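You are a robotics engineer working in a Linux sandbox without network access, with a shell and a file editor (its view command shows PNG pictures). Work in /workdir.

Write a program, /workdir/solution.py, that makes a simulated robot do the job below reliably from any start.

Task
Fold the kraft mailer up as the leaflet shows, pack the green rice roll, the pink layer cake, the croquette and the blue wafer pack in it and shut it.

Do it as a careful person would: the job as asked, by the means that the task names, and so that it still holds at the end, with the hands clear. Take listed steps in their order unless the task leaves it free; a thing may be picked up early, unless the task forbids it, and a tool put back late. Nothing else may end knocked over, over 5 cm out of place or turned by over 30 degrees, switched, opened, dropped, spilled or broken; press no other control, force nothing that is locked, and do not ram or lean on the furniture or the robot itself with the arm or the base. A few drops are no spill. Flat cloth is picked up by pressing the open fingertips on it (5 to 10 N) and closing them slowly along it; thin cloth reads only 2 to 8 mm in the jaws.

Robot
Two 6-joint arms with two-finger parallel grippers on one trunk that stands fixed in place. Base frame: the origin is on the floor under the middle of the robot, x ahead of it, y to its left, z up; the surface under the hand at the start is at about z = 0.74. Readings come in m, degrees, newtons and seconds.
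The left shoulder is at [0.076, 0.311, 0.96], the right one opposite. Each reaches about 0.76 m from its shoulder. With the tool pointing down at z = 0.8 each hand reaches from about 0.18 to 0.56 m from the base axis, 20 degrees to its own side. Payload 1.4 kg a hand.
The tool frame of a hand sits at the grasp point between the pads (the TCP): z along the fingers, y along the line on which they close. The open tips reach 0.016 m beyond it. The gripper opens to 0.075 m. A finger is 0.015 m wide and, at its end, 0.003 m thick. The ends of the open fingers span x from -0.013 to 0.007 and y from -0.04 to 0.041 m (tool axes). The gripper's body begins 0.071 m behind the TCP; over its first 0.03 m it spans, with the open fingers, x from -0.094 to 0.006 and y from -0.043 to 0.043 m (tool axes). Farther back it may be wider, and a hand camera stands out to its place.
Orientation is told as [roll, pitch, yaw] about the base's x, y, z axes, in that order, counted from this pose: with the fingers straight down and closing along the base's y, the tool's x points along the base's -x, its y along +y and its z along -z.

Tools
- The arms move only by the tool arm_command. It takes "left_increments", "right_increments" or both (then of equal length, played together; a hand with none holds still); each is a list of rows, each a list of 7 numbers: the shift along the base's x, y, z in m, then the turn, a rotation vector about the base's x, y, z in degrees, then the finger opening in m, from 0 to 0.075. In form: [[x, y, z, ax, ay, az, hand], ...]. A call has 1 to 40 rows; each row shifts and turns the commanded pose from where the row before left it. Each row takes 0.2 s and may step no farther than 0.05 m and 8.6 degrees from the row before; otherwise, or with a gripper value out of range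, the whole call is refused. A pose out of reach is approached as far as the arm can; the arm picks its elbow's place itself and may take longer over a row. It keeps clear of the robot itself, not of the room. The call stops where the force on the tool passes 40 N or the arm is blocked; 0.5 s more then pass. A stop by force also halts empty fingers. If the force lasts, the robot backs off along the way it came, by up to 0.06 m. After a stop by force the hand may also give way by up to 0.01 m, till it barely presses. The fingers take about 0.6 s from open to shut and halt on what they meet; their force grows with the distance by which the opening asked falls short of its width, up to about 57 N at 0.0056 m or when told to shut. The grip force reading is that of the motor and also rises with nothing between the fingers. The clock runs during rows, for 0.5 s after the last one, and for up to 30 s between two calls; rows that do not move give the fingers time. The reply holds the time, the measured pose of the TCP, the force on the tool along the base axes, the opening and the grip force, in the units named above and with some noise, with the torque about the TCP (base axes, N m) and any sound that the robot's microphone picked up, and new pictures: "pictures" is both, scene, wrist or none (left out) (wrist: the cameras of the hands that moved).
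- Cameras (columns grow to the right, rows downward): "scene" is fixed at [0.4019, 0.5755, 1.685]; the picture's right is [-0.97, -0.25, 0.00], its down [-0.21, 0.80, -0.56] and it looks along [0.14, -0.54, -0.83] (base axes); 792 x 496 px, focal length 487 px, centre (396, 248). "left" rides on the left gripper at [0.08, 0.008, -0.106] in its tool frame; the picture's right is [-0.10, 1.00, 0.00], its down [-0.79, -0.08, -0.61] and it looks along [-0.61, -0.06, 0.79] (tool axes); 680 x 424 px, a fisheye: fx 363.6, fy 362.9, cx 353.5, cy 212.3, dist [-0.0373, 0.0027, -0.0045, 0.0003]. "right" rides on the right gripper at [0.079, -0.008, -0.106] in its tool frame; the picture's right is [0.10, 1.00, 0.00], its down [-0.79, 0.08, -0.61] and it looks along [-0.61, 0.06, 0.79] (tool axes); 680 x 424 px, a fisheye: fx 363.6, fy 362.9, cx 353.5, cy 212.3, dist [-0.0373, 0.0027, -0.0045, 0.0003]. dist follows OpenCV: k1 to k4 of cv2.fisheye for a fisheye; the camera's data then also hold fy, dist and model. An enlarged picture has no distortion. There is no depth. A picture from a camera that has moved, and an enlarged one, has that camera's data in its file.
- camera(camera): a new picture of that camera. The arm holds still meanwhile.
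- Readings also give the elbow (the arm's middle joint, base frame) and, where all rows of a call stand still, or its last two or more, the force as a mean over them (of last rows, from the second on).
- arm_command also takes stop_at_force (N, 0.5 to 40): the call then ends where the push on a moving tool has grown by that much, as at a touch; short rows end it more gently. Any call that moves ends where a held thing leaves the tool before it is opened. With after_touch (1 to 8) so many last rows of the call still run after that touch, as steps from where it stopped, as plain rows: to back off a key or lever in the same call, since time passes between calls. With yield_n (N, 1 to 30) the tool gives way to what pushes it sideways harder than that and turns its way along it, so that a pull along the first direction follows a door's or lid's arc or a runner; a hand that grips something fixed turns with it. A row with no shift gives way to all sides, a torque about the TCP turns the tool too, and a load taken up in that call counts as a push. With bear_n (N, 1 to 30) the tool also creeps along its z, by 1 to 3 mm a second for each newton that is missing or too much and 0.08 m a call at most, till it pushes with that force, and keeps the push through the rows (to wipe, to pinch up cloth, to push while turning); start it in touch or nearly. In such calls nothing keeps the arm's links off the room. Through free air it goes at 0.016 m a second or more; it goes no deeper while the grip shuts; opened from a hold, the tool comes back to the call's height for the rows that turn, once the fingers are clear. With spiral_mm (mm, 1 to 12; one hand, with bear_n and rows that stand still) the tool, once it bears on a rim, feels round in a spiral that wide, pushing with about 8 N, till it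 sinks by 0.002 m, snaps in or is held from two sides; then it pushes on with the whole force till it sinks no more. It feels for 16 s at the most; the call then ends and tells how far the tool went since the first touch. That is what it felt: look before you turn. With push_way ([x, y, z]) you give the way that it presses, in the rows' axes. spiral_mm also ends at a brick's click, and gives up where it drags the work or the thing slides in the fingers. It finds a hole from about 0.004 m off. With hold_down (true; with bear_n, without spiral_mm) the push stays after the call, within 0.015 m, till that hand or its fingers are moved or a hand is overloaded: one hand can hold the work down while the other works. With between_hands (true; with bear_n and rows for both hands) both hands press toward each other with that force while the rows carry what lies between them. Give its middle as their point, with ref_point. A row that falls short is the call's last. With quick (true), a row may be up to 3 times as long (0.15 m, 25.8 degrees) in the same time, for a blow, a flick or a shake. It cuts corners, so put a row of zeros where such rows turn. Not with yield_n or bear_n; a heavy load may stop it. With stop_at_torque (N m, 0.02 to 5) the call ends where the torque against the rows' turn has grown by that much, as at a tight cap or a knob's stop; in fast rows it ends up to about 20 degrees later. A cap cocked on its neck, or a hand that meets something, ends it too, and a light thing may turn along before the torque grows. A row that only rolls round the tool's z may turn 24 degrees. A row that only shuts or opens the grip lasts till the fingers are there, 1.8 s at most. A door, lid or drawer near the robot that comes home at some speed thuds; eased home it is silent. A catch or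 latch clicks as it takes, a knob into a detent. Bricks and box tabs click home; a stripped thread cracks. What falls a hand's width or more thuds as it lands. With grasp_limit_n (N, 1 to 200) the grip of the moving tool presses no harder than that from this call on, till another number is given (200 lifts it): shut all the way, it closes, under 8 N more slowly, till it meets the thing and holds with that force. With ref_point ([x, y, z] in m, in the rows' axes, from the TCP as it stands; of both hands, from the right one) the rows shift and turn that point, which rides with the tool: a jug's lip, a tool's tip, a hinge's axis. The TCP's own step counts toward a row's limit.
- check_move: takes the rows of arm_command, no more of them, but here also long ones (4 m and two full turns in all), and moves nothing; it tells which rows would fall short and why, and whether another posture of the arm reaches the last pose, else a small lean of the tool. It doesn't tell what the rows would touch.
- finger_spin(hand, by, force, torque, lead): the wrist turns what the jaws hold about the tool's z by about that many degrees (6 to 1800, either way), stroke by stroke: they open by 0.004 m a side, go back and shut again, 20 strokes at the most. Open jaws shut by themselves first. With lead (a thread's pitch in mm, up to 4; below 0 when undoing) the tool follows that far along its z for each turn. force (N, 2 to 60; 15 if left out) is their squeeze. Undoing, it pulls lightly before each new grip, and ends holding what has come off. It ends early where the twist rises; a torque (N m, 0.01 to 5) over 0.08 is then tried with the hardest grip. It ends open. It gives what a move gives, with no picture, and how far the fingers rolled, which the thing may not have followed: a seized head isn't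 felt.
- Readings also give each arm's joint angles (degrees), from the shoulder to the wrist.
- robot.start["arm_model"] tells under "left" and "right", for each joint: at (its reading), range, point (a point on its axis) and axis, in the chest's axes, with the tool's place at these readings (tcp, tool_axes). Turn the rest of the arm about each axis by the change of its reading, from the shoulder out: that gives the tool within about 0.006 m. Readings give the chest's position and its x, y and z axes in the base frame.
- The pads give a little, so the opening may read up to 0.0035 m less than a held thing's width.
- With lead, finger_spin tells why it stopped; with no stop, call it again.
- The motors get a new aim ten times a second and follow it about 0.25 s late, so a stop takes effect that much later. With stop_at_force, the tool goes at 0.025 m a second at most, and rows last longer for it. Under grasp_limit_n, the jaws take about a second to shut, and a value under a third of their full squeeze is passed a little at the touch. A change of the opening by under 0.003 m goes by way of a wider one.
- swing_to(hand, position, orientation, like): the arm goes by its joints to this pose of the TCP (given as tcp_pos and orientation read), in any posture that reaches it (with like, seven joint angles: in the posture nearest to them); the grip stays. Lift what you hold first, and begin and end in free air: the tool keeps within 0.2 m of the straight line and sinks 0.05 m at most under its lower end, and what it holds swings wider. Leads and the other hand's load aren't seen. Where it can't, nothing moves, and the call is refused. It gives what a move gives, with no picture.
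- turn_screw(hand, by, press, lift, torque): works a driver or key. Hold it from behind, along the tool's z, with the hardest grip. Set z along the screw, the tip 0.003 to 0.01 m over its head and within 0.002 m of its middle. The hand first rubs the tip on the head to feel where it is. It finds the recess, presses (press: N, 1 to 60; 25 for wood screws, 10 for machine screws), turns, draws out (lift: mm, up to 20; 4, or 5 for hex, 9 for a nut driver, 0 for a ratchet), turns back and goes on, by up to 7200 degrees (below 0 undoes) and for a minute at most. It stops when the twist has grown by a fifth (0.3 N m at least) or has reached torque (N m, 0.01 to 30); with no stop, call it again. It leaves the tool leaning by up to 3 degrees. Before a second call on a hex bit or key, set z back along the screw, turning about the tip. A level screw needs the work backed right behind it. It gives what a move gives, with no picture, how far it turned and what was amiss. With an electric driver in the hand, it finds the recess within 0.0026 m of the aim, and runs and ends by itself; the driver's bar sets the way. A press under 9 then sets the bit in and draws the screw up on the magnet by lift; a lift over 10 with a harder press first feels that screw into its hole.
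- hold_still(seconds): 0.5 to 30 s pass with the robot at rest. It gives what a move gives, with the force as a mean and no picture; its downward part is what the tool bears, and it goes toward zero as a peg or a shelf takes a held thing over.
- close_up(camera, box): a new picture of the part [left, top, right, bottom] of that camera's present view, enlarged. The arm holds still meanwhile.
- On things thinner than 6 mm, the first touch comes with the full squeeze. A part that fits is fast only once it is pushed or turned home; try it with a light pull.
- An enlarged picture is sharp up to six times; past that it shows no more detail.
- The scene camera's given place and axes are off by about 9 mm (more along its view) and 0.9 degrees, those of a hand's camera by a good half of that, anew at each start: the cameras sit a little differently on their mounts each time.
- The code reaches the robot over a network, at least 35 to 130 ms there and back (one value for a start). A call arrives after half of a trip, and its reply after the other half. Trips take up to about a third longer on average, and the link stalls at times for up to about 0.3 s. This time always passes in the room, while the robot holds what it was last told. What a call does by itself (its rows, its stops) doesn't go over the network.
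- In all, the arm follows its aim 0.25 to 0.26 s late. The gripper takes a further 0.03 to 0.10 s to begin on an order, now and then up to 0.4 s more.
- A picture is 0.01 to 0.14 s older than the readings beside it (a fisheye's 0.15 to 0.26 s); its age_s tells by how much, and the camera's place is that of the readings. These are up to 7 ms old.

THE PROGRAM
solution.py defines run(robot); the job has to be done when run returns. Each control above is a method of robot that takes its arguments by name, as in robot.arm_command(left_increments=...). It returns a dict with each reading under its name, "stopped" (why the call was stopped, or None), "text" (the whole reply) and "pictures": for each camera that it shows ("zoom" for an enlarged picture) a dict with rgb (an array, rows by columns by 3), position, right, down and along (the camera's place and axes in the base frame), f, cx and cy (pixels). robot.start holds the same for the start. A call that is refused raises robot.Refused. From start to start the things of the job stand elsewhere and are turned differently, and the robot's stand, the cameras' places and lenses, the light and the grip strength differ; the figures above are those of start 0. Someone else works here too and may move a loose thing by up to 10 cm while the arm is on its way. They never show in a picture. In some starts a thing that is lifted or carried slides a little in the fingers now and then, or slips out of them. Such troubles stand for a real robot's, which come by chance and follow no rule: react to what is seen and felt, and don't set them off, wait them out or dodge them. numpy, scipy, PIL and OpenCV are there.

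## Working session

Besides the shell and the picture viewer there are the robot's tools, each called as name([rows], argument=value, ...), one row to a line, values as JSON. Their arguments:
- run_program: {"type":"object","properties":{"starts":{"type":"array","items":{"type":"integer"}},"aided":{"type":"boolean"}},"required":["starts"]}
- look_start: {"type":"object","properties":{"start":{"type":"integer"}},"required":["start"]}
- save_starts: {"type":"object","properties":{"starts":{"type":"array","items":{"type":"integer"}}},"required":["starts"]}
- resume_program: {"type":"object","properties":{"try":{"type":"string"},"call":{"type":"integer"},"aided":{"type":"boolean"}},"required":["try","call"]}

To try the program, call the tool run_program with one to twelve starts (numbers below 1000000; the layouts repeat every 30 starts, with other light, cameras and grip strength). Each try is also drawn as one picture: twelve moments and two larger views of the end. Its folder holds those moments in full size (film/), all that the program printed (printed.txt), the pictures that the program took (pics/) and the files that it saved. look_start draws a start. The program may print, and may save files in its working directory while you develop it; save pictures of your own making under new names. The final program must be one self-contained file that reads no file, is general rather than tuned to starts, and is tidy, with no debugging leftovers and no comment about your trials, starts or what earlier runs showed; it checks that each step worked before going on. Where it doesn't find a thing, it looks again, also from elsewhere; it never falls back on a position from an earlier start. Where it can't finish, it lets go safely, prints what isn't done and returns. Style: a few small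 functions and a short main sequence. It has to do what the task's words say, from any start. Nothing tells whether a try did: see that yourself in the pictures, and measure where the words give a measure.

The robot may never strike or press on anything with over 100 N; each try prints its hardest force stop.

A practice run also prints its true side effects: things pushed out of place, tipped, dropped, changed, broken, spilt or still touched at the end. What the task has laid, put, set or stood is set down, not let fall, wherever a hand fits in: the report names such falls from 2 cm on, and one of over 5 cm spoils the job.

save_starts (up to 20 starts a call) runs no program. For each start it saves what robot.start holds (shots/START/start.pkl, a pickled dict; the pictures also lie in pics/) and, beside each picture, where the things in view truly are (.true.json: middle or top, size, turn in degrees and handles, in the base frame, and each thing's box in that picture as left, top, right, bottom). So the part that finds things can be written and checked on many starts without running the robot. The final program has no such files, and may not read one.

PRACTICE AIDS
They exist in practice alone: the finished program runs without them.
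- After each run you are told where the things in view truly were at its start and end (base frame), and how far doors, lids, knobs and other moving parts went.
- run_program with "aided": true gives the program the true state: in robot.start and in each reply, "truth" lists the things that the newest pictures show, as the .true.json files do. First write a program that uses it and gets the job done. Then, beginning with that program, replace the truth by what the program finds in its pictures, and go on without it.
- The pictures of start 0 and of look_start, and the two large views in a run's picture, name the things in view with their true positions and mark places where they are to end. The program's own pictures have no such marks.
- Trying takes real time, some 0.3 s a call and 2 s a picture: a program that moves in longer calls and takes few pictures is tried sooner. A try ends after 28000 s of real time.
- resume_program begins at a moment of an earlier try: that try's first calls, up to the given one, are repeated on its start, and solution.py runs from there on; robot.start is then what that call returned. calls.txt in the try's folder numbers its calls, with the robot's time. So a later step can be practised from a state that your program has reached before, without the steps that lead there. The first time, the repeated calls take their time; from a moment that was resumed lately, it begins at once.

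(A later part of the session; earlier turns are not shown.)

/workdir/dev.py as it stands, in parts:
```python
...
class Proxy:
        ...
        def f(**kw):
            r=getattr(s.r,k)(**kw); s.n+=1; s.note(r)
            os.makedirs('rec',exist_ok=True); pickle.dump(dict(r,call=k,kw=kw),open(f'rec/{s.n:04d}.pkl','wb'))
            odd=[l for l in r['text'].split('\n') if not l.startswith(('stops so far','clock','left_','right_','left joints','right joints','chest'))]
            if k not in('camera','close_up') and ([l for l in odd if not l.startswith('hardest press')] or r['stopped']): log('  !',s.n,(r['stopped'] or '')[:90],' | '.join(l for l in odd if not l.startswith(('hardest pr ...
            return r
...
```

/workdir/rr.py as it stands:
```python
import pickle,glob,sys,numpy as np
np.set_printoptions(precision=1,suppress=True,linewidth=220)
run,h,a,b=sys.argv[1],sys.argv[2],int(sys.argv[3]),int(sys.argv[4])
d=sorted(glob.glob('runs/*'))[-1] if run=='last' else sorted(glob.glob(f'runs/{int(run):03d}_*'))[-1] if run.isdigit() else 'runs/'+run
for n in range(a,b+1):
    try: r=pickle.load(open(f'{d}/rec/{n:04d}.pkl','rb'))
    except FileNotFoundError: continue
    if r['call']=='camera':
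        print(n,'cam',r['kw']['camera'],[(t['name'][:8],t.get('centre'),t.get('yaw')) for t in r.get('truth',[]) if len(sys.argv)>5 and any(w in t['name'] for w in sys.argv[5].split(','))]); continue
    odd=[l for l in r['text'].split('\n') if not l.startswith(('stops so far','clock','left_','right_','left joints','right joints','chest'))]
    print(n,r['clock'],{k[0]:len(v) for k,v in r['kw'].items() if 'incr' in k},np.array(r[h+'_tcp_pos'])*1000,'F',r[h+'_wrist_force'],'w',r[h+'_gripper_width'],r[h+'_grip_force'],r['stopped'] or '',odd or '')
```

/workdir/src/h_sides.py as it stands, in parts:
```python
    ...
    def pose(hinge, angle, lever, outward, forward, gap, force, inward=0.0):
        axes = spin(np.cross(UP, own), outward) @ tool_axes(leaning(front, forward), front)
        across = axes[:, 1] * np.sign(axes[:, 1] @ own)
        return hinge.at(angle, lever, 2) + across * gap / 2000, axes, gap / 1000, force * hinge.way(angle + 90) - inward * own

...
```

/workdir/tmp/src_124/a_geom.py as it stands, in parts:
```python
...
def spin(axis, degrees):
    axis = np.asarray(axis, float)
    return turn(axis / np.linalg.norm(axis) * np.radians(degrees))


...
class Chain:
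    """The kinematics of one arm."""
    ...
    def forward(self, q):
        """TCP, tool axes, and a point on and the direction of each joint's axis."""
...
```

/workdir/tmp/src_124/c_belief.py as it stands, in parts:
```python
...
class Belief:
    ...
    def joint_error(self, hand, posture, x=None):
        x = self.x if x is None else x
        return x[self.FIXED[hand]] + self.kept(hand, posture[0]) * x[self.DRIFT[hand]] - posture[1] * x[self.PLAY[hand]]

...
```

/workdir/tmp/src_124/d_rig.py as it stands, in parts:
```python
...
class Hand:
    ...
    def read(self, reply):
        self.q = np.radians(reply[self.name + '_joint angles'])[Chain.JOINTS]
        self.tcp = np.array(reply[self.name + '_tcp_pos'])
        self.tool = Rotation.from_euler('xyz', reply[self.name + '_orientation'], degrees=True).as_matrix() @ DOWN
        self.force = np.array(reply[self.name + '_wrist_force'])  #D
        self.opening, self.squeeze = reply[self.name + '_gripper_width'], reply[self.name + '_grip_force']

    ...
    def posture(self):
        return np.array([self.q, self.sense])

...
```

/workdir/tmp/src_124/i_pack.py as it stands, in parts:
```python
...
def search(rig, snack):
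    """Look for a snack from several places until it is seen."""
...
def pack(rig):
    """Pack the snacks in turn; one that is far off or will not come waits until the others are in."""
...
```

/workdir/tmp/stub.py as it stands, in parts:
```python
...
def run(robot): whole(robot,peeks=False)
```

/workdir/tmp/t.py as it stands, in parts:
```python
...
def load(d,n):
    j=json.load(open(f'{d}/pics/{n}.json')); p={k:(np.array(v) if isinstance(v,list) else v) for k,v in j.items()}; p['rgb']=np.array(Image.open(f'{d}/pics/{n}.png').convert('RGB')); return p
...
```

```bash
cd /workdir; cat > tmp/fa.py <<'E'
import sys; sys.path.insert(0,'/workdir')
from dev import *
import glob
def show(run):
    d=f'/workdir/runs/{run}'
    recs=sorted(glob.glob(d+'/rec/*.pkl'))
    ck=sorted(glob.glob(d+'/ck/*.pkl'),key=lambda f:int(f.split('/')[-1][:-4]))
    rig=pickle.load(open(ck[0],'rb'))[0]
    log=open(d+'/log.txt').read().split('\n')
    truth={}
    out=[]
    for i,l in enumerate(log):
        if l.startswith('held'):
            n=int(log[i-1].split()[0]); name=l.split(' 0.0')[0][5:]; h='left' if name[0] in 'gp' else 'right'
            r=pickle.load(open(d+f'/rec/{n:04d}.pkl','rb')); t={x['name']:x for x in r['truth']}
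            m=t['kraft mailer']; c=np.array(m['centre']); yaw=m['yaw']
            lid={k:v.get('now') for k,v in t.items() if 'lid' in k or 'tuck' in k}
            E=re.search(r'E\((-?\d+),(-?\d+),(-?\d+)\) T-E\((-?\d+),(-?\d+),(-?\d+)',log[i-1]); E=np.array(E.groups(),float)
            o=np.array([E[0]+E[3],E[1]+E[4],740])/1000; A=spin(UP,E[2]+E[5])
            r=pickle.load(open(d+f'/rec/{n+3:04d}.pkl','rb'))
            q=np.radians(r[h+'_joint angles'])[Chain.JOINTS]
            p,R,pts,ax=rig.belief.chains[h].forward(q)
            print(run[-3:],n+3,name[:5],'LEANT' if 'leant' in r['text'] else '     ','tcp',1000*(p-o)@A,'up',(-R[:,2]@A).round(2).tolist(),'j5',1000*(pts[4]-o)@A,(ax[4]@A).round(2).tolist(),'j4',1000*(pts[3]-o)@A,list(lid.values()))
for r in sys.argv[1:]: show(r)
E
python tmp/fa.py 124_start120 124_start141 124_start123 124_start125 124_start128 124_start136 124_start137 124_start144 124_start147 124_start148 | cut -c1-200 | awk 'NR<=8 || !/LEANT/ || ++k<4'
```

```text
Traceback (most recent call last):
  File "/workdir/tmp/fa.py", line 24, in <module>
    for r in sys.argv[1:]: show(r)
                           ~~~~^^^
  File "/workdir/tmp/fa.py", line 7, in show
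    ck=sorted(glob.glob(d+'/ck/*.pkl'),key=lambda f:int(f.split('/')[-1][:-4]))
  File "/workdir/tmp/fa.py", line 7, in <lambda>
    ck=sorted(glob.glob(d+'/ck/*.pkl'),key=lambda f:int(f.split('/')[-1][:-4]))
                                                    ~~~^^^^^^^^^^^^^^^^^^^^^^^
ValueError: invalid literal for int() with base 10: 'first_side'
```

```bash
cd /workdir; ls runs/124_start120/ck; sed -i "s|ck=sorted.*|ck=glob.glob(d+'/ck/pack.pkl')|" tmp/fa.py; python tmp/fa.py 124_start120 124_start141 124_start123 124_start125 124_start128 124_start136 124_start137 124_start144 124_start147 124_start148 | cut -c1-200 | awk 'NR<=3 || !/LEANT/ || ++k%4==0'
```

```text
centre_box.pkl
crease_front.pkl
first_ears.pkl
first_side.pkl
lay_out.pkl
look_round.pkl
pack.pkl
raise_back.pkl
raise_front.pkl
second_ears.pkl
second_side.pkl
turn_round.pkl
120 311 green       tcp [-38.6   9.7  34.7] up [-0.03, -0.39, 0.92] j5 [ 23.1 -25.7 202.7] [0.59, 0.73, 0.33] j4 [-15.7 -74.  259.3] [5.0, 0.4, 0.4]
120 348 pink  LEANT tcp [-22.8   2.   65.7] up [-0.45, -0.22, 0.86] j5 [-39.4  -7.9 247. ] [0.5, 0.74, 0.45] j4 [-77.5 -65.1 295.2] [0.4, 4.3, 0.3]
120 354 pink  LEANT tcp [-23.   -0.3  64.2] up [-0.45, -0.22, 0.86] j5 [-39.2 -10.1 245.6] [0.5, 0.74, 0.45] j4 [-77.6 -67.1 293.9] [0.4, 4.7, 0.2]
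120 446 croqu       tcp [35.2 12.3 31.9] up [0.31, -0.36, 0.88] j5 [ 24.9 -24.5 209.7] [0.51, -0.71, -0.48] j4 [ 65.7 -81.5 255.9] [4.4, 0.8, 0.1]
120 483 blue        tcp [ 43.1 -15.7  38.2] up [-0.03, -0.12, 0.99] j5 [-32.5  -7.  204.4] [0.66, -0.74, -0.07] j4 [ -2.7 -40.4 275.5] [4.2, 0.8, -0.1]
141 292 green       tcp [-49.8  12.3  29.5] up [-0.13, -0.34, 0.93] j5 [ -4.6 -18.2 203.2] [0.59, 0.73, 0.35] j4 [-44.2 -66.8 259. ] [3.8, 1.1, 0.7]
141 329 pink        tcp [-43.1 -19.1  37.8] up [0.05, -0.09, 1.0] j5 [ 36.6  -6.9 201.9] [0.69, 0.72, 0.03] j4 [  7.9 -36.7 274.9] [3.1, 1.1, 0.4]
141 369 blue        tcp [35.1  8.8 35.7] up [0.35, -0.36, 0.86] j5 [ 33.7 -29.3 212.8] [0.48, -0.73, -0.5] j4 [ 72.7 -88.6 257.6] [3.1, -1.4, -0.5]
141 421 croqu LEANT tcp [24.6 10.8 65. ] up [0.43, -0.22, 0.87] j5 [ 40.1  -0.5 244.6] [0.42, -0.81, -0.41] j4 [ 70.9 -59.5 295.7] [3.2, -1.3, -0.5]
141 485 croqu LEANT tcp [24.1 10.9 66.3] up [0.42, -0.23, 0.88] j5 [ 39.3  -0.5 245.5] [0.38, -0.83, -0.4] j4 [ 66.6 -60.4 297.5] [3.2, -1.3, -0.5]
141 549 croqu LEANT tcp [27.9 13.2 67.3] up [0.42, -0.23, 0.88] j5 [ 43.    1.5 246.2] [0.36, -0.85, -0.4] j4 [ 68.6 -58.9 298.6] [3.3, -1.3, -0.5]
123 279 green       tcp [-39.5   0.8  40.9] up [-0.03, -0.41, 0.91] j5 [ 24.4 -36.8 208.3] [0.63, 0.7, 0.34] j4 [-17.  -83.2 264.8] [5.3, -1.4, 0.3]
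123 312 pink        tcp [-35.5 -29.2  41.9] up [-0.04, -0.16, 0.99] j5 [ 27.8 -24.2 213.9] [0.66, 0.73, 0.15] j4 [ -5.8 -61.3 281.4] [5.1, -1.3, 0.3]
123 345 croqu       tcp [45.8 10.2 29.6] up [-0.03, -0.34, 0.94] j5 [-26.8 -19.5 193.4] [0.59, -0.76, -0.26] j4 [  8.4 -64.8 254.6] [5.3, 0.4, -0.7]
123 378 blue        tcp [ 47.9 -18.6  34.2] up [-0.04, -0.09, 1.0] j5 [-25.8  -2.9 199.8] [0.6, -0.8, -0.05] j4 [ -0.1 -37.3 271.8] [5.0, 0.4, -0.7]
125 259 green       tcp [-28.6   3.   37.4] up [-0.03, -0.38, 0.93] j5 [ 34.9 -31.2 205.4] [0.64, 0.7, 0.31] j4 [ -5.9 -75.9 263.6] [0.3, 1.0, 0.3]
125 292 pink        tcp [-27.6 -26.7  37.1] up [-0.03, -0.12, 0.99] j5 [ 36.4 -15.  208.2] [0.66, 0.75, 0.11] j4 [  5.2 -50.6 277.5] [0.3, 1.0, 0.3]
125 329 croqu       tcp [37.3 11.  33.5] up [0.01, -0.38, 0.93] j5 [-29.9 -23.3 200. ] [0.64, -0.71, -0.3] j4 [ 10.2 -67.4 259. ] [-0.2, 0.6, 0.3]
125 362 blue        tcp [ 41.2 -19.2  34. ] up [0.01, -0.12, 0.99] j5 [-27.7  -8.  203. ] [0.65, -0.75, -0.09] j4 [  2.4 -42.8 273.1] [-0.2, 0.6, 0.2]
128 280 green       tcp [-31.5   8.4  43. ] up [-0.01, -0.42, 0.91] j5 [ 38.6 -34.9 206.8] [0.7, 0.65, 0.3] j4 [ -5.4 -76.  265.2] [2.3, 0.4, 0.5]
128 324 pink        tcp [-27.5 -22.6  41.5] up [-0.01, -0.15, 0.99] j5 [ 44.  -20.8 210.4] [0.72, 0.69, 0.11] j4 [  9.8 -53.6 279.6] [1.6, 0.4, 0.5]
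128 357 croqu       tcp [43.9 10.3 28.7] up [0.33, -0.32, 0.89] j5 [ 39.2 -18.7 207.1] [0.45, -0.77, -0.44] j4 [ 73.6 -77.7 255.8] [1.6, 0.2, -0.1]
128 390 blue        tcp [ 40.  -19.   33.6] up [-0.02, -0.08, 1.0] j5 [-31.7  -3.  200.1] [0.6, -0.8, -0.05] j4 [ -5.7 -37.7 272. ] [1.6, 0.2, -0.1]
136 298 pink        tcp [-47.3  11.7  23.5] up [-0.31, -0.33, 0.89] j5 [-35.6 -21.4 202.1] [0.56, 0.7, 0.46] j4 [-78.6 -75.4 250. ] [0.3, 1.8, 0.1]
136 332 croqu       tcp [41.1 10.4 37.5] up [0.0, -0.38, 0.93] j5 [-28.4 -25.9 202.4] [0.65, -0.7, -0.29] j4 [ 11.8 -69.3 261.9] [2.5, -0.6, 0.1]
136 365 blue        tcp [ 45.1 -18.   37.6] up [0.0, -0.12, 0.99] j5 [-24.6  -9.8 206.1] [0.66, -0.75, -0.09] j4 [  5.7 -44.4 276.2] [2.5, -0.6, 0.1]
136 414 green       tcp [-26.6 -19.1  36.9] up [-0.34, -0.09, 0.94] j5 [-17.   -6.2 218.9] [0.61, 0.74, 0.29] j4 [-54.9 -51.8 278.4] [2.5, 0.3, 0.1]
137 263 green       tcp [-43.1  10.2  28.1] up [-0.35, -0.29, 0.89] j5 [-41.  -13.6 208.3] [0.5, 0.74, 0.44] j4 [-79.1 -70.2 256.9] [2.8, -0.1, -0.9]
137 300 pink        tcp [-42.4 -22.9  33.1] up [-0.38, -0.05, 0.92] j5 [-43.3   1.6 213.7] [0.54, 0.8, 0.26] j4 [-75.2 -46.  274.9] [2.4, -0.1, -0.9]
137 333 croqu       tcp [47.2 10.7 34. ] up [0.18, -0.35, 0.92] j5 [ 11.1 -21.3 209.4] [0.56, -0.73, -0.38] j4 [ 50.6 -72.8 262.6] [2.6, -1.3, -1.0]
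137 366 blue        tcp [ 42.1 -17.2  36.7] up [-0.02, -0.1, 1.0] j5 [-30.8  -3.5 203.7] [0.64, -0.76, -0.06] j4 [ -2.4 -37.1 275.2] [2.4, -1.3, -1.0]
144 278 green       tcp [-48.4  12.2  32.5] up [0.04, -0.32, 0.95] j5 [ 27.8 -12.8 196.4] [0.65, 0.73, 0.22] j4 [ -8.4 -53.5 260.1] [3.5, 0.1, 0.0]
144 311 pink        tcp [-45.8 -19.7  36.3] up [0.03, -0.04, 1.0] j5 [ 29.8   0.8 201.2] [0.67, 0.75, 0.01] j4 [  3.2 -29.2 274.8] [3.0, 0.1, 0.0]
144 344 croqu       tcp [42.6  9.2 38.9] up [0.0, -0.38, 0.92] j5 [-25.  -24.  205.3] [0.6, -0.74, -0.31] j4 [ 13.1 -70.8 263.5] [2.9, -1.3, -0.5]
144 377 blue        tcp [ 39.8 -20.9  38.5] up [-0.01, -0.12, 0.99] j5 [-29.6  -8.9 207.2] [0.62, -0.78, -0.09] j4 [ -0.9 -45.1 277.1] [2.9, -1.3, -0.5]
147 262 green       tcp [-46.7   9.1  32.6] up [-0.02, -0.34, 0.94] j5 [ 20.3 -19.6 200.5] [0.67, 0.69, 0.27] j4 [-19.8 -61.2 261.4] [1.4, 1.2, -0.7]
147 295 pink        tcp [-43.5 -23.9  34.8] up [-0.02, -0.07, 1.0] j5 [ 23.7  -5.7 204.3] [0.68, 0.73, 0.06] j4 [ -6.5 -38.  275.6] [1.4, 1.2, -0.7]
147 328 croqu       tcp [41.1 10.1 33.3] up [-0.03, -0.35, 0.94] j5 [-32.6 -20.9 197.4] [0.64, -0.72, -0.26] j4 [  5.4 -63.7 258.8] [0.1, 0.5, -0.7]
147 361 blue        tcp [ 40.4 -19.   37.8] up [-0.03, -0.09, 1.0] j5 [-34.8  -3.5 203.8] [0.65, -0.76, -0.05] j4 [ -6.9 -36.2 275.8] [0.1, 0.5, -0.7]
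148 263 green       tcp [-32.4  11.   35.6] up [-0.03, -0.39, 0.92] j5 [ 32.8 -26.  202.6] [0.65, 0.69, 0.31] j4 [ -9.  -70.1 260.5] [0.0, 0.4, -1.1]
148 296 pink        tcp [-31.5 -22.8  33.8] up [-0.04, -0.13, 0.99] j5 [ 32.8 -15.4 205. ] [0.67, 0.73, 0.12] j4 [  0.2 -51.  273.7] [0.0, 0.4, -1.1]
148 329 croqu       tcp [49.9 14.7 26.4] up [-0.01, -0.3, 0.95] j5 [-20.5 -10.2 192.2] [0.64, -0.73, -0.22] j4 [ 15.9 -51.7 255.5] [-0.1, 0.4]
148 362 blue        tcp [ 48.3 -15.8  30.2] up [-0.02, -0.02, 1.0] j5 [-24.1   7.  195.8] [0.65, -0.76, -0.01] j4 [  1.8 -23.6 269.6] [-0.1, 0.4]
```

```bash
cd /workdir; python rr.py 124_start120 left 388 424 pink; python rr.py 124_start120 left 494 506 pink
```

```text
388 636.1 {'l': 12} [392.7 381.2 996. ] F [-8.1, -1.4, -4.6] w 0.0001 44.1  
389 637.2 {} [393.6 381.7 995.9] F [-2.6, -0.1, -0.4] w 0.0001 43.1  
390 cam left [('pink lay', [0.592, 0.408, 0.754], -76.0)]
391 640.4 {'l': 12} [584.3 421.3 831.9] F [2.4, 0.2, 0.7] w 0.0623 0.1  
392 641.5 {} [585.2 422.7 831.4] F [1.9, -0.1, 0.2] w 0.0623 0.0  
393 cam left [('pink lay', [0.592, 0.408, 0.754], -76.0)]
394 642.5 {'l': 1} [585.2 422.7 831.3] F [1.3, 0.4, 1.3] w 0.0623 0.0  
395 646.2 {'l': 28} [562.  418.3 782.5] F [-28.5, -7.0, 1.8] w 0.0621 0.0 stopped in row 14 (left hand): the force on the tool passed its limit at 40 N (the readings are from after the stop); the commanded pose is now the measured one ['stopped in row 14 (left hand): the force on the tool passed its limit at 40 N (the readings are from after the stop); the commanded pose is now the measured one']
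396 647.4 {'l': 3} [539.5 414.6 755.1] F [2.9, 0.4, -3.1] w 0.0741 0.1  
397 649.7 {'l': 8} [549.7 417.7 861.2] F [0.0, -0.3, -0.5] w 0.0741 0.1  
398 650.9 {'r': 3} [548.  417.  854.4] F [-3.6, -1.0, -3.2] w 0.0741 0.0  
399 651.7 {'r': 1} [551.3 417.7 855.5] F [-3.4, -0.9, -3.7] w 0.0741 0.1  
400 652.6 {'l': 12} [561.4 409.8 893.9] F [-4.1, -0.1, -2.9] w 0.0741 0.0  ["left hand out of reach, approached as far as the arm can: row 1 (row 1: the arm can't take that pose from this posture; short by 0.012 m and 2.0 degrees)"]
401 655.5 {'l': 11} [378.2 236.1 983.4] F [-3.0, 1.0, -1.6] w 0.0741 0.0  
402 656.3 {'r': 1} [376.7 236.8 983.1] F [-5.8, 2.3, -3.7] w 0.0741 0.2  
403 657.4 {} [375.  237.1 982.1] F [-5.3, 1.9, -2.8] w 0.0741 0.0  
404 cam left [('pink lay', [0.583, 0.413, 0.754], -73.0)]
405 cam right [('pink lay', [0.583, 0.413, 0.754], -73.0)]
406 cam scene [('pink lay', [0.583, 0.413, 0.754], -73.0)]
407 cam left [('pink lay', [0.583, 0.413, 0.754], -73.0)]
408 cam right [('pink lay', [0.583, 0.413, 0.754], -73.0)]
409 664.3 {'l': 12} [ 403.6  379.7 1013.3] F [-7.6, -2.3, -4.8] w 0.0 41.0  
410 665.4 {} [ 403.8  379.8 1013.5] F [-1.6, -0.9, -2.1] w 0.0 41.0  
411 cam left [('pink lay', [0.583, 0.413, 0.754], -73.0)]
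412 668.3 {'l': 10} [591.4 417.5 843.6] F [1.3, -0.3, -1.0] w 0.0625 0.1  
413 669.4 {} [591.3 416.9 843.1] F [-6.7, -1.1, -1.1] w 0.0625 0.1  
414 cam left [('pink lay', [0.583, 0.413, 0.754], -73.0)]
415 670.4 {'l': 1} [597.  421.3 811.5] F [4.5, 0.8, 1.3] w 0.0625 0.0  
416 671.5 {} [596.6 421.6 810.6] F [1.7, 1.1, 0.7] w 0.0625 0.0  
417 cam left [('pink lay', [0.583, 0.413, 0.754], -73.0)]
418 673.1 {'l': 4} [592.5 422.7 782.9] F [6.7, 0.1, -0.3] w 0.0625 0.0  
419 674.5 {'l': 4} [592.4 424.3 825.5] F [-10.5, -2.0, -0.1] w 0.0625 0.1  
420 675.8 {'l': 3} [598.  424.7 898.7] F [-10.2, -1.3, -2.7] w 0.0625 0.0  
421 678.0 {'l': 8} [375.  236.4 987.5] F [5.3, -1.6, 4.1] w 0.075 0.1  
422 681.0 {'r': 12} [378.3 235.2 987.8] F [3.1, -0.7, 1.7] w 0.075 0.1  
423 682.1 {} [378.2 235.2 987.7] F [2.6, 1.4, 1.8] w 0.075 0.1  
424 cam right [('pink lay', [0.583, 0.413, 0.754], -73.0)]
494 763.5 {} [ 405.1  377.2 1013.1] F [-2.9, -0.4, -1.3] w 0.0 39.5  
495 cam left [('pink lay', [0.583, 0.413, 0.754], -73.0)]
496 766.3 {'l': 10} [592.8 416.7 842.7] F [-5.1, -0.7, -1.1] w 0.0619 0.1  
497 767.4 {} [592.6 417.2 843. ] F [-5.7, 0.2, -0.7] w 0.0619 0.1  
498 cam left [('pink lay', [0.583, 0.413, 0.754], -73.0)]
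499 768.4 {'l': 1} [597.  421.5 810.6] F [-6.5, -2.4, 0.9] w 0.0619 0.1  
500 769.5 {} [596.9 421.5 809.2] F [0.9, 0.9, 0.7] w 0.0619 0.1  
501 cam left [('pink lay', [0.583, 0.413, 0.754], -73.0)]
502 771.1 {'l': 4} [594.1 423.6 782.9] F [-0.9, 0.1, 1.1] w 0.0619 0.1  
503 772.5 {'l': 4} [592.3 423.3 824.2] F [-3.4, -0.7, -2.0] w 0.0619 0.0  
504 774.2 {'l': 3} [608.2 426.6 905.2] F [-10.5, -2.2, -3.2] w 0.0619 0.1  
505 776.4 {'l': 8} [378.  239.2 986.5] F [4.3, -0.7, 3.5] w 0.0745 0.0  
506 779.6 {'l': 13} [ 404.6  376.6 1010.9] F [-5.4, -1.0, -3.9] w 0.0 44.1  
```

```bash
cd /workdir; cat > tmp/fb.py <<'E'
import sys; sys.path.insert(0,'/workdir')
from dev import *
d='/workdir/runs/124_start120'
rig=pickle.load(open(d+'/ck/pack.pkl','rb'))[0]
h=rig.hands['left']
for n in list(range(324,338))+list(range(412,420)):
    r=pickle.load(open(d+f'/rec/{n:04d}.pkl','rb'))
    if r['call']!='arm_command': continue
    h.read(r); p,R=h.pose(); pts=h.chain.forward(h.q)[2]
    rows=np.array(r['kw'].get('left_increments',[[0]*7]))
    print(n,len(rows),'sum',rows[:,:3].sum(0)*1000,'tcp',h.tcp*1000,'tip',p*1000,np.degrees(h.q),'st %.3f'%np.linalg.norm(pts[3]-pts[1]),np.degrees(rig.belief.joint_error('left',h.posture())),r['left_gripper_width'])
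E
python tmp/fb.py; sed -n 1,75p src/c_belief.py
```

```text
324 14 sum [ 195.8   42.3 -168.4] tcp [591.1 421.  827.8] tip [575.  431.2 804.2] [  -8.8   56.9   56.1   56.7   88.4 -103.6] st 0.481 [-1.1  0.3  0.6  2.9  0.9 -0.7] 0.0616
327 1 sum [0. 0. 0.] tcp [591.3 421.  827.5] tip [575.3 431.2 803.9] [  -8.8   57.    56.1   56.6   88.4 -103.6] st 0.481 [-1.1  0.3  0.6  2.9  0.9 -0.7] 0.0616
328 4 sum [ 3.7  3.1 -0.5] tcp [594.9 423.2 828.2] tip [580.9 426.  805.2] [-16.   60.1  49.2  59.5  65.6 -91.3] st 0.492 [-1.1  0.3  0.6  2.9  0.9 -0.7] 0.0616
331 1 sum [ -3.2   2.1 -38.2] tcp [591.9 424.2 790.8] tip [577.2 426.7 767.9] [-16.1  62.   54.1  53.4  65.6 -92. ] st 0.485 [-1.1  0.3  0.6  2.9  0.9 -0.7] 0.0616
334 4 sum [ -1.5   1.5 -26. ] tcp [591.7 427.4 770.6] tip [576.8 429.8 747.7] [-16.5  63.4  56.1  49.7  65.5 -92.4] st 0.481 [-1.1  0.3  0.6  2.9  0.9 -0.7] 0.0623
335 3 sum [0. 0. 0.] tcp [591.4 427.2 769.1] tip [576.5 429.5 746.2] [-16.5  63.6  56.1  49.7  65.4 -92.6] st 0.481 [-1.1  0.3  0.6  2.9  0.9 -0.7] 0.0333
336 4 sum [ 2.8  0.8 52.4] tcp [589.7 427.7 807.4] tip [575.2 430.1 784.6] [-16.6  60.7  52.8  56.2  65.4 -92.7] st 0.487 [-1.1  0.3  0.6  2.9  0.9 -0.7] 0.0333
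337 1 sum [0. 0. 0.] tcp [589.8 427.6 807.5] tip [575.3 430.  784.7] [-16.6  60.7  52.8  56.2  65.4 -92.7] st 0.487 [-1.1  0.3  0.6  2.9  0.9 -0.7] 0.0333
412 10 sum [ 188.6   37.4 -169.6] tcp [591.4 417.5 843.6] tip [576.  427.8 820.5] [ -8.7  59.2  47.5  61.6  87.4 -83.6] st 0.494 [-1.1  0.3  0.6  2.9  0.9 -0.7] 0.0625
415 1 sum [  2.6   6.8 -35. ] tcp [597.  421.3 811.5] tip [581.4 431.7 788.4] [ -8.9  62.5  48.8  56.5  87.7 -82.1] st 0.492 [-1.1  0.3  0.6  2.9  0.9 -0.7] 0.0625
418 4 sum [ -3.7  -0.1 -29.3] tcp [592.5 422.7 782.9] tip [576.1 432.8 760.1] [ -9.1  64.5  51.2  53.3  87.6 -82.2] st 0.489 [-1.1  0.3  0.6  2.9  0.9 -0.7] 0.0625
419 4 sum [ 2.9  0.4 52.5] tcp [592.4 424.3 825.5] tip [576.6 434.5 802.6] [ -9.3  62.   46.3  60.5  87.6 -82.2] st 0.495 [-1.1  0.3  0.6  2.9  0.9 -0.7] 0.0625
# ---------------------------------------------------------------- seeing

def white_balance(picture):
    """Gains for red, green and blue that give the light blue table a set colour in this camera's pictures."""
    rgb = cv2.blur(picture['rgb'].astype(np.float32), (5, 5))
    x, y, _ = on_plane(picture, np.indices(rgb.shape[:2])[::-1].transpose(1, 2, 0) + 0.5, TABLE).transpose(2, 0, 1)
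    colours = rgb[(np.abs(x - 0.5) < 0.2) & (np.abs(y) < 0.6)]
    colours = colours[colours.mean(1) > 0.6 * np.percentile(colours.mean(1), 75)]
    ranked = colours[np.argsort(colours[:, 2] / colours[:, 0])]
    return np.array([133, 151, 166]) / np.median(ranked[int(0.75 * len(ranked)):int(0.92 * len(ranked))], 0)


def warmth(rgb):
    """How much redder than blue each pixel is, and how bright."""
    image = cv2.GaussianBlur(rgb.astype(np.float32), (0, 0), 0.8)
    return (image[..., 0] - image[..., 2]) / (image[..., 0] + image[..., 2] + 40), image.mean(2)


def finger_apex(picture, guess, zoom=4, half=48):
    """The pixel at the very end of the dark finger near the guessed pixel, or None."""
    x0, y0 = int(guess[0] - half), int(guess[1] - half)
    grey = picture['rgb'][y0:y0 + 2 * half + 20, x0:x0 + 2 * half].astype(np.float32).max(2)
    grey = cv2.resize(cv2.GaussianBlur(grey, (0, 0), 0.6), None, fx=zoom, fy=zoom, interpolation=cv2.INTER_CUBIC)
    level = 0.6 * np.percentile(grey, 3) + 0.4 * np.percentile(grey, 70)
    for _ in range(2):
        dark = cv2.morphologyEx((grey < level).astype(np.uint8), cv2.MORPH_OPEN, np.ones((2 * zoom, 2 * zoom)))
        n, labels, stats, _ = cv2.connectedComponentsWithStats(dark)
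        blobs = [k for k in range(1, n) if 6 * zoom < stats[k, 1] < len(grey) - 12 * zoom
                 and stats[k, 1] + stats[k, 3] == len(grey)]
        if not blobs:
            return None
        ys, xs = np.nonzero(labels == max(blobs, key=lambda k: stats[k, 4]))
        top = ys.min()
        x = xs[ys < top + 3 * zoom].mean()
        beyond = grey[top - 6 * zoom:top - 3 * zoom, max(0, int(x) - 4 * zoom):int(x) + 4 * zoom]
        level = 0.5 * (grey[top + 6 * zoom, int(x)] + np.median(beyond))
    return np.array([x0 + (x + 0.5) / zoom, y0 + top / zoom])


class Belief:
    """One Kalman filter for the errors of both arms and all cameras, and for the mailer's place and creases.

    Each joint has a fixed error, one that drifts as it turns, and play that trails its last motion.
    A posture is an array of two rows: the joints' readings, and the side (-1 to 1) their play is on.
    """
    FIXED = {'left': slice(0, 6), 'right': slice(24, 30)}
    DRIFT = {'left': slice(6, 12), 'right': slice(30, 36)}
    PLAY = {'left': slice(12, 18), 'right': slice(36, 42)}
    MOUNT = {'left': slice(18, 24), 'right': slice(42, 48), 'scene': slice(48, 54)}
    CARD = slice(54, 57 + len(CREASES))
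    DRIFT_SD = np.radians([0.5, 0.4, 0.4, 0.5, 0.5, 0.5])
    STRIDE = np.r_[0.03, 0.03, np.radians([12] + [30] * len(CREASES))]

    def __init__(self, chains):
        self.chains = chains
        self.x = np.zeros(self.CARD.stop)
        sd = np.full(len(self.x), 1e-3)
        for hand in HANDS:
            sd[self.FIXED[hand]] = np.radians([1.0, 1.5, 1.5, 2.0, 2.0, 2.0])
            sd[self.DRIFT[hand]] = self.DRIFT_SD
            self.x[self.PLAY[hand]], sd[self.PLAY[hand]] = np.radians(0.2), np.radians(0.15)
            sd[self.MOUNT[hand]] = [0.005] * 3 + [0.009] * 3
        sd[self.MOUNT['scene']] = [0.01] * 3 + [0.014] * 3
        self.P = np.diag(sd ** 2)
        self.seen_from = {}
        self.table_edge = 0.1

    def card(self, x=None):
        return Card((self.x if x is None else x)[self.CARD])

    def index(self, crease):
        return self.CARD.start + 3 + CREASES.index(crease)

    def loosen(self, mm, degrees):
        """The mailer may have been shifted and turned by about so much, and its creases may have eased a little."""
```

```bash
cd /workdir; for f in runs/118_*/log.txt runs/124_*/log.txt runs/11[0-7]_*/log.txt; do awk -v f=$f '/^== /{s=$2} /out of reach/{print f,s,$2,$3}' $f; done | head -30; grep -l swing_to -r --include=*.py . | head; grep -h "swing_to" runs/*/calls.txt | head -3
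```

```text
runs/118_start134/log.txt first_side 265 right
runs/118_start134/log.txt first_side 266 right
runs/118_start134/log.txt first_side 270 right
runs/118_start134/log.txt first_side 271 right
runs/118_start134/log.txt first_side 274 left
runs/118_start134/log.txt first_side 275 left
runs/118_start134/log.txt first_side 276 left
runs/118_start134/log.txt first_side 277 left
runs/118_start134/log.txt first_side 278 left
runs/118_start134/log.txt first_side 279 left
runs/118_start134/log.txt first_side 280 left
runs/124_start120/log.txt pack 400 left
```

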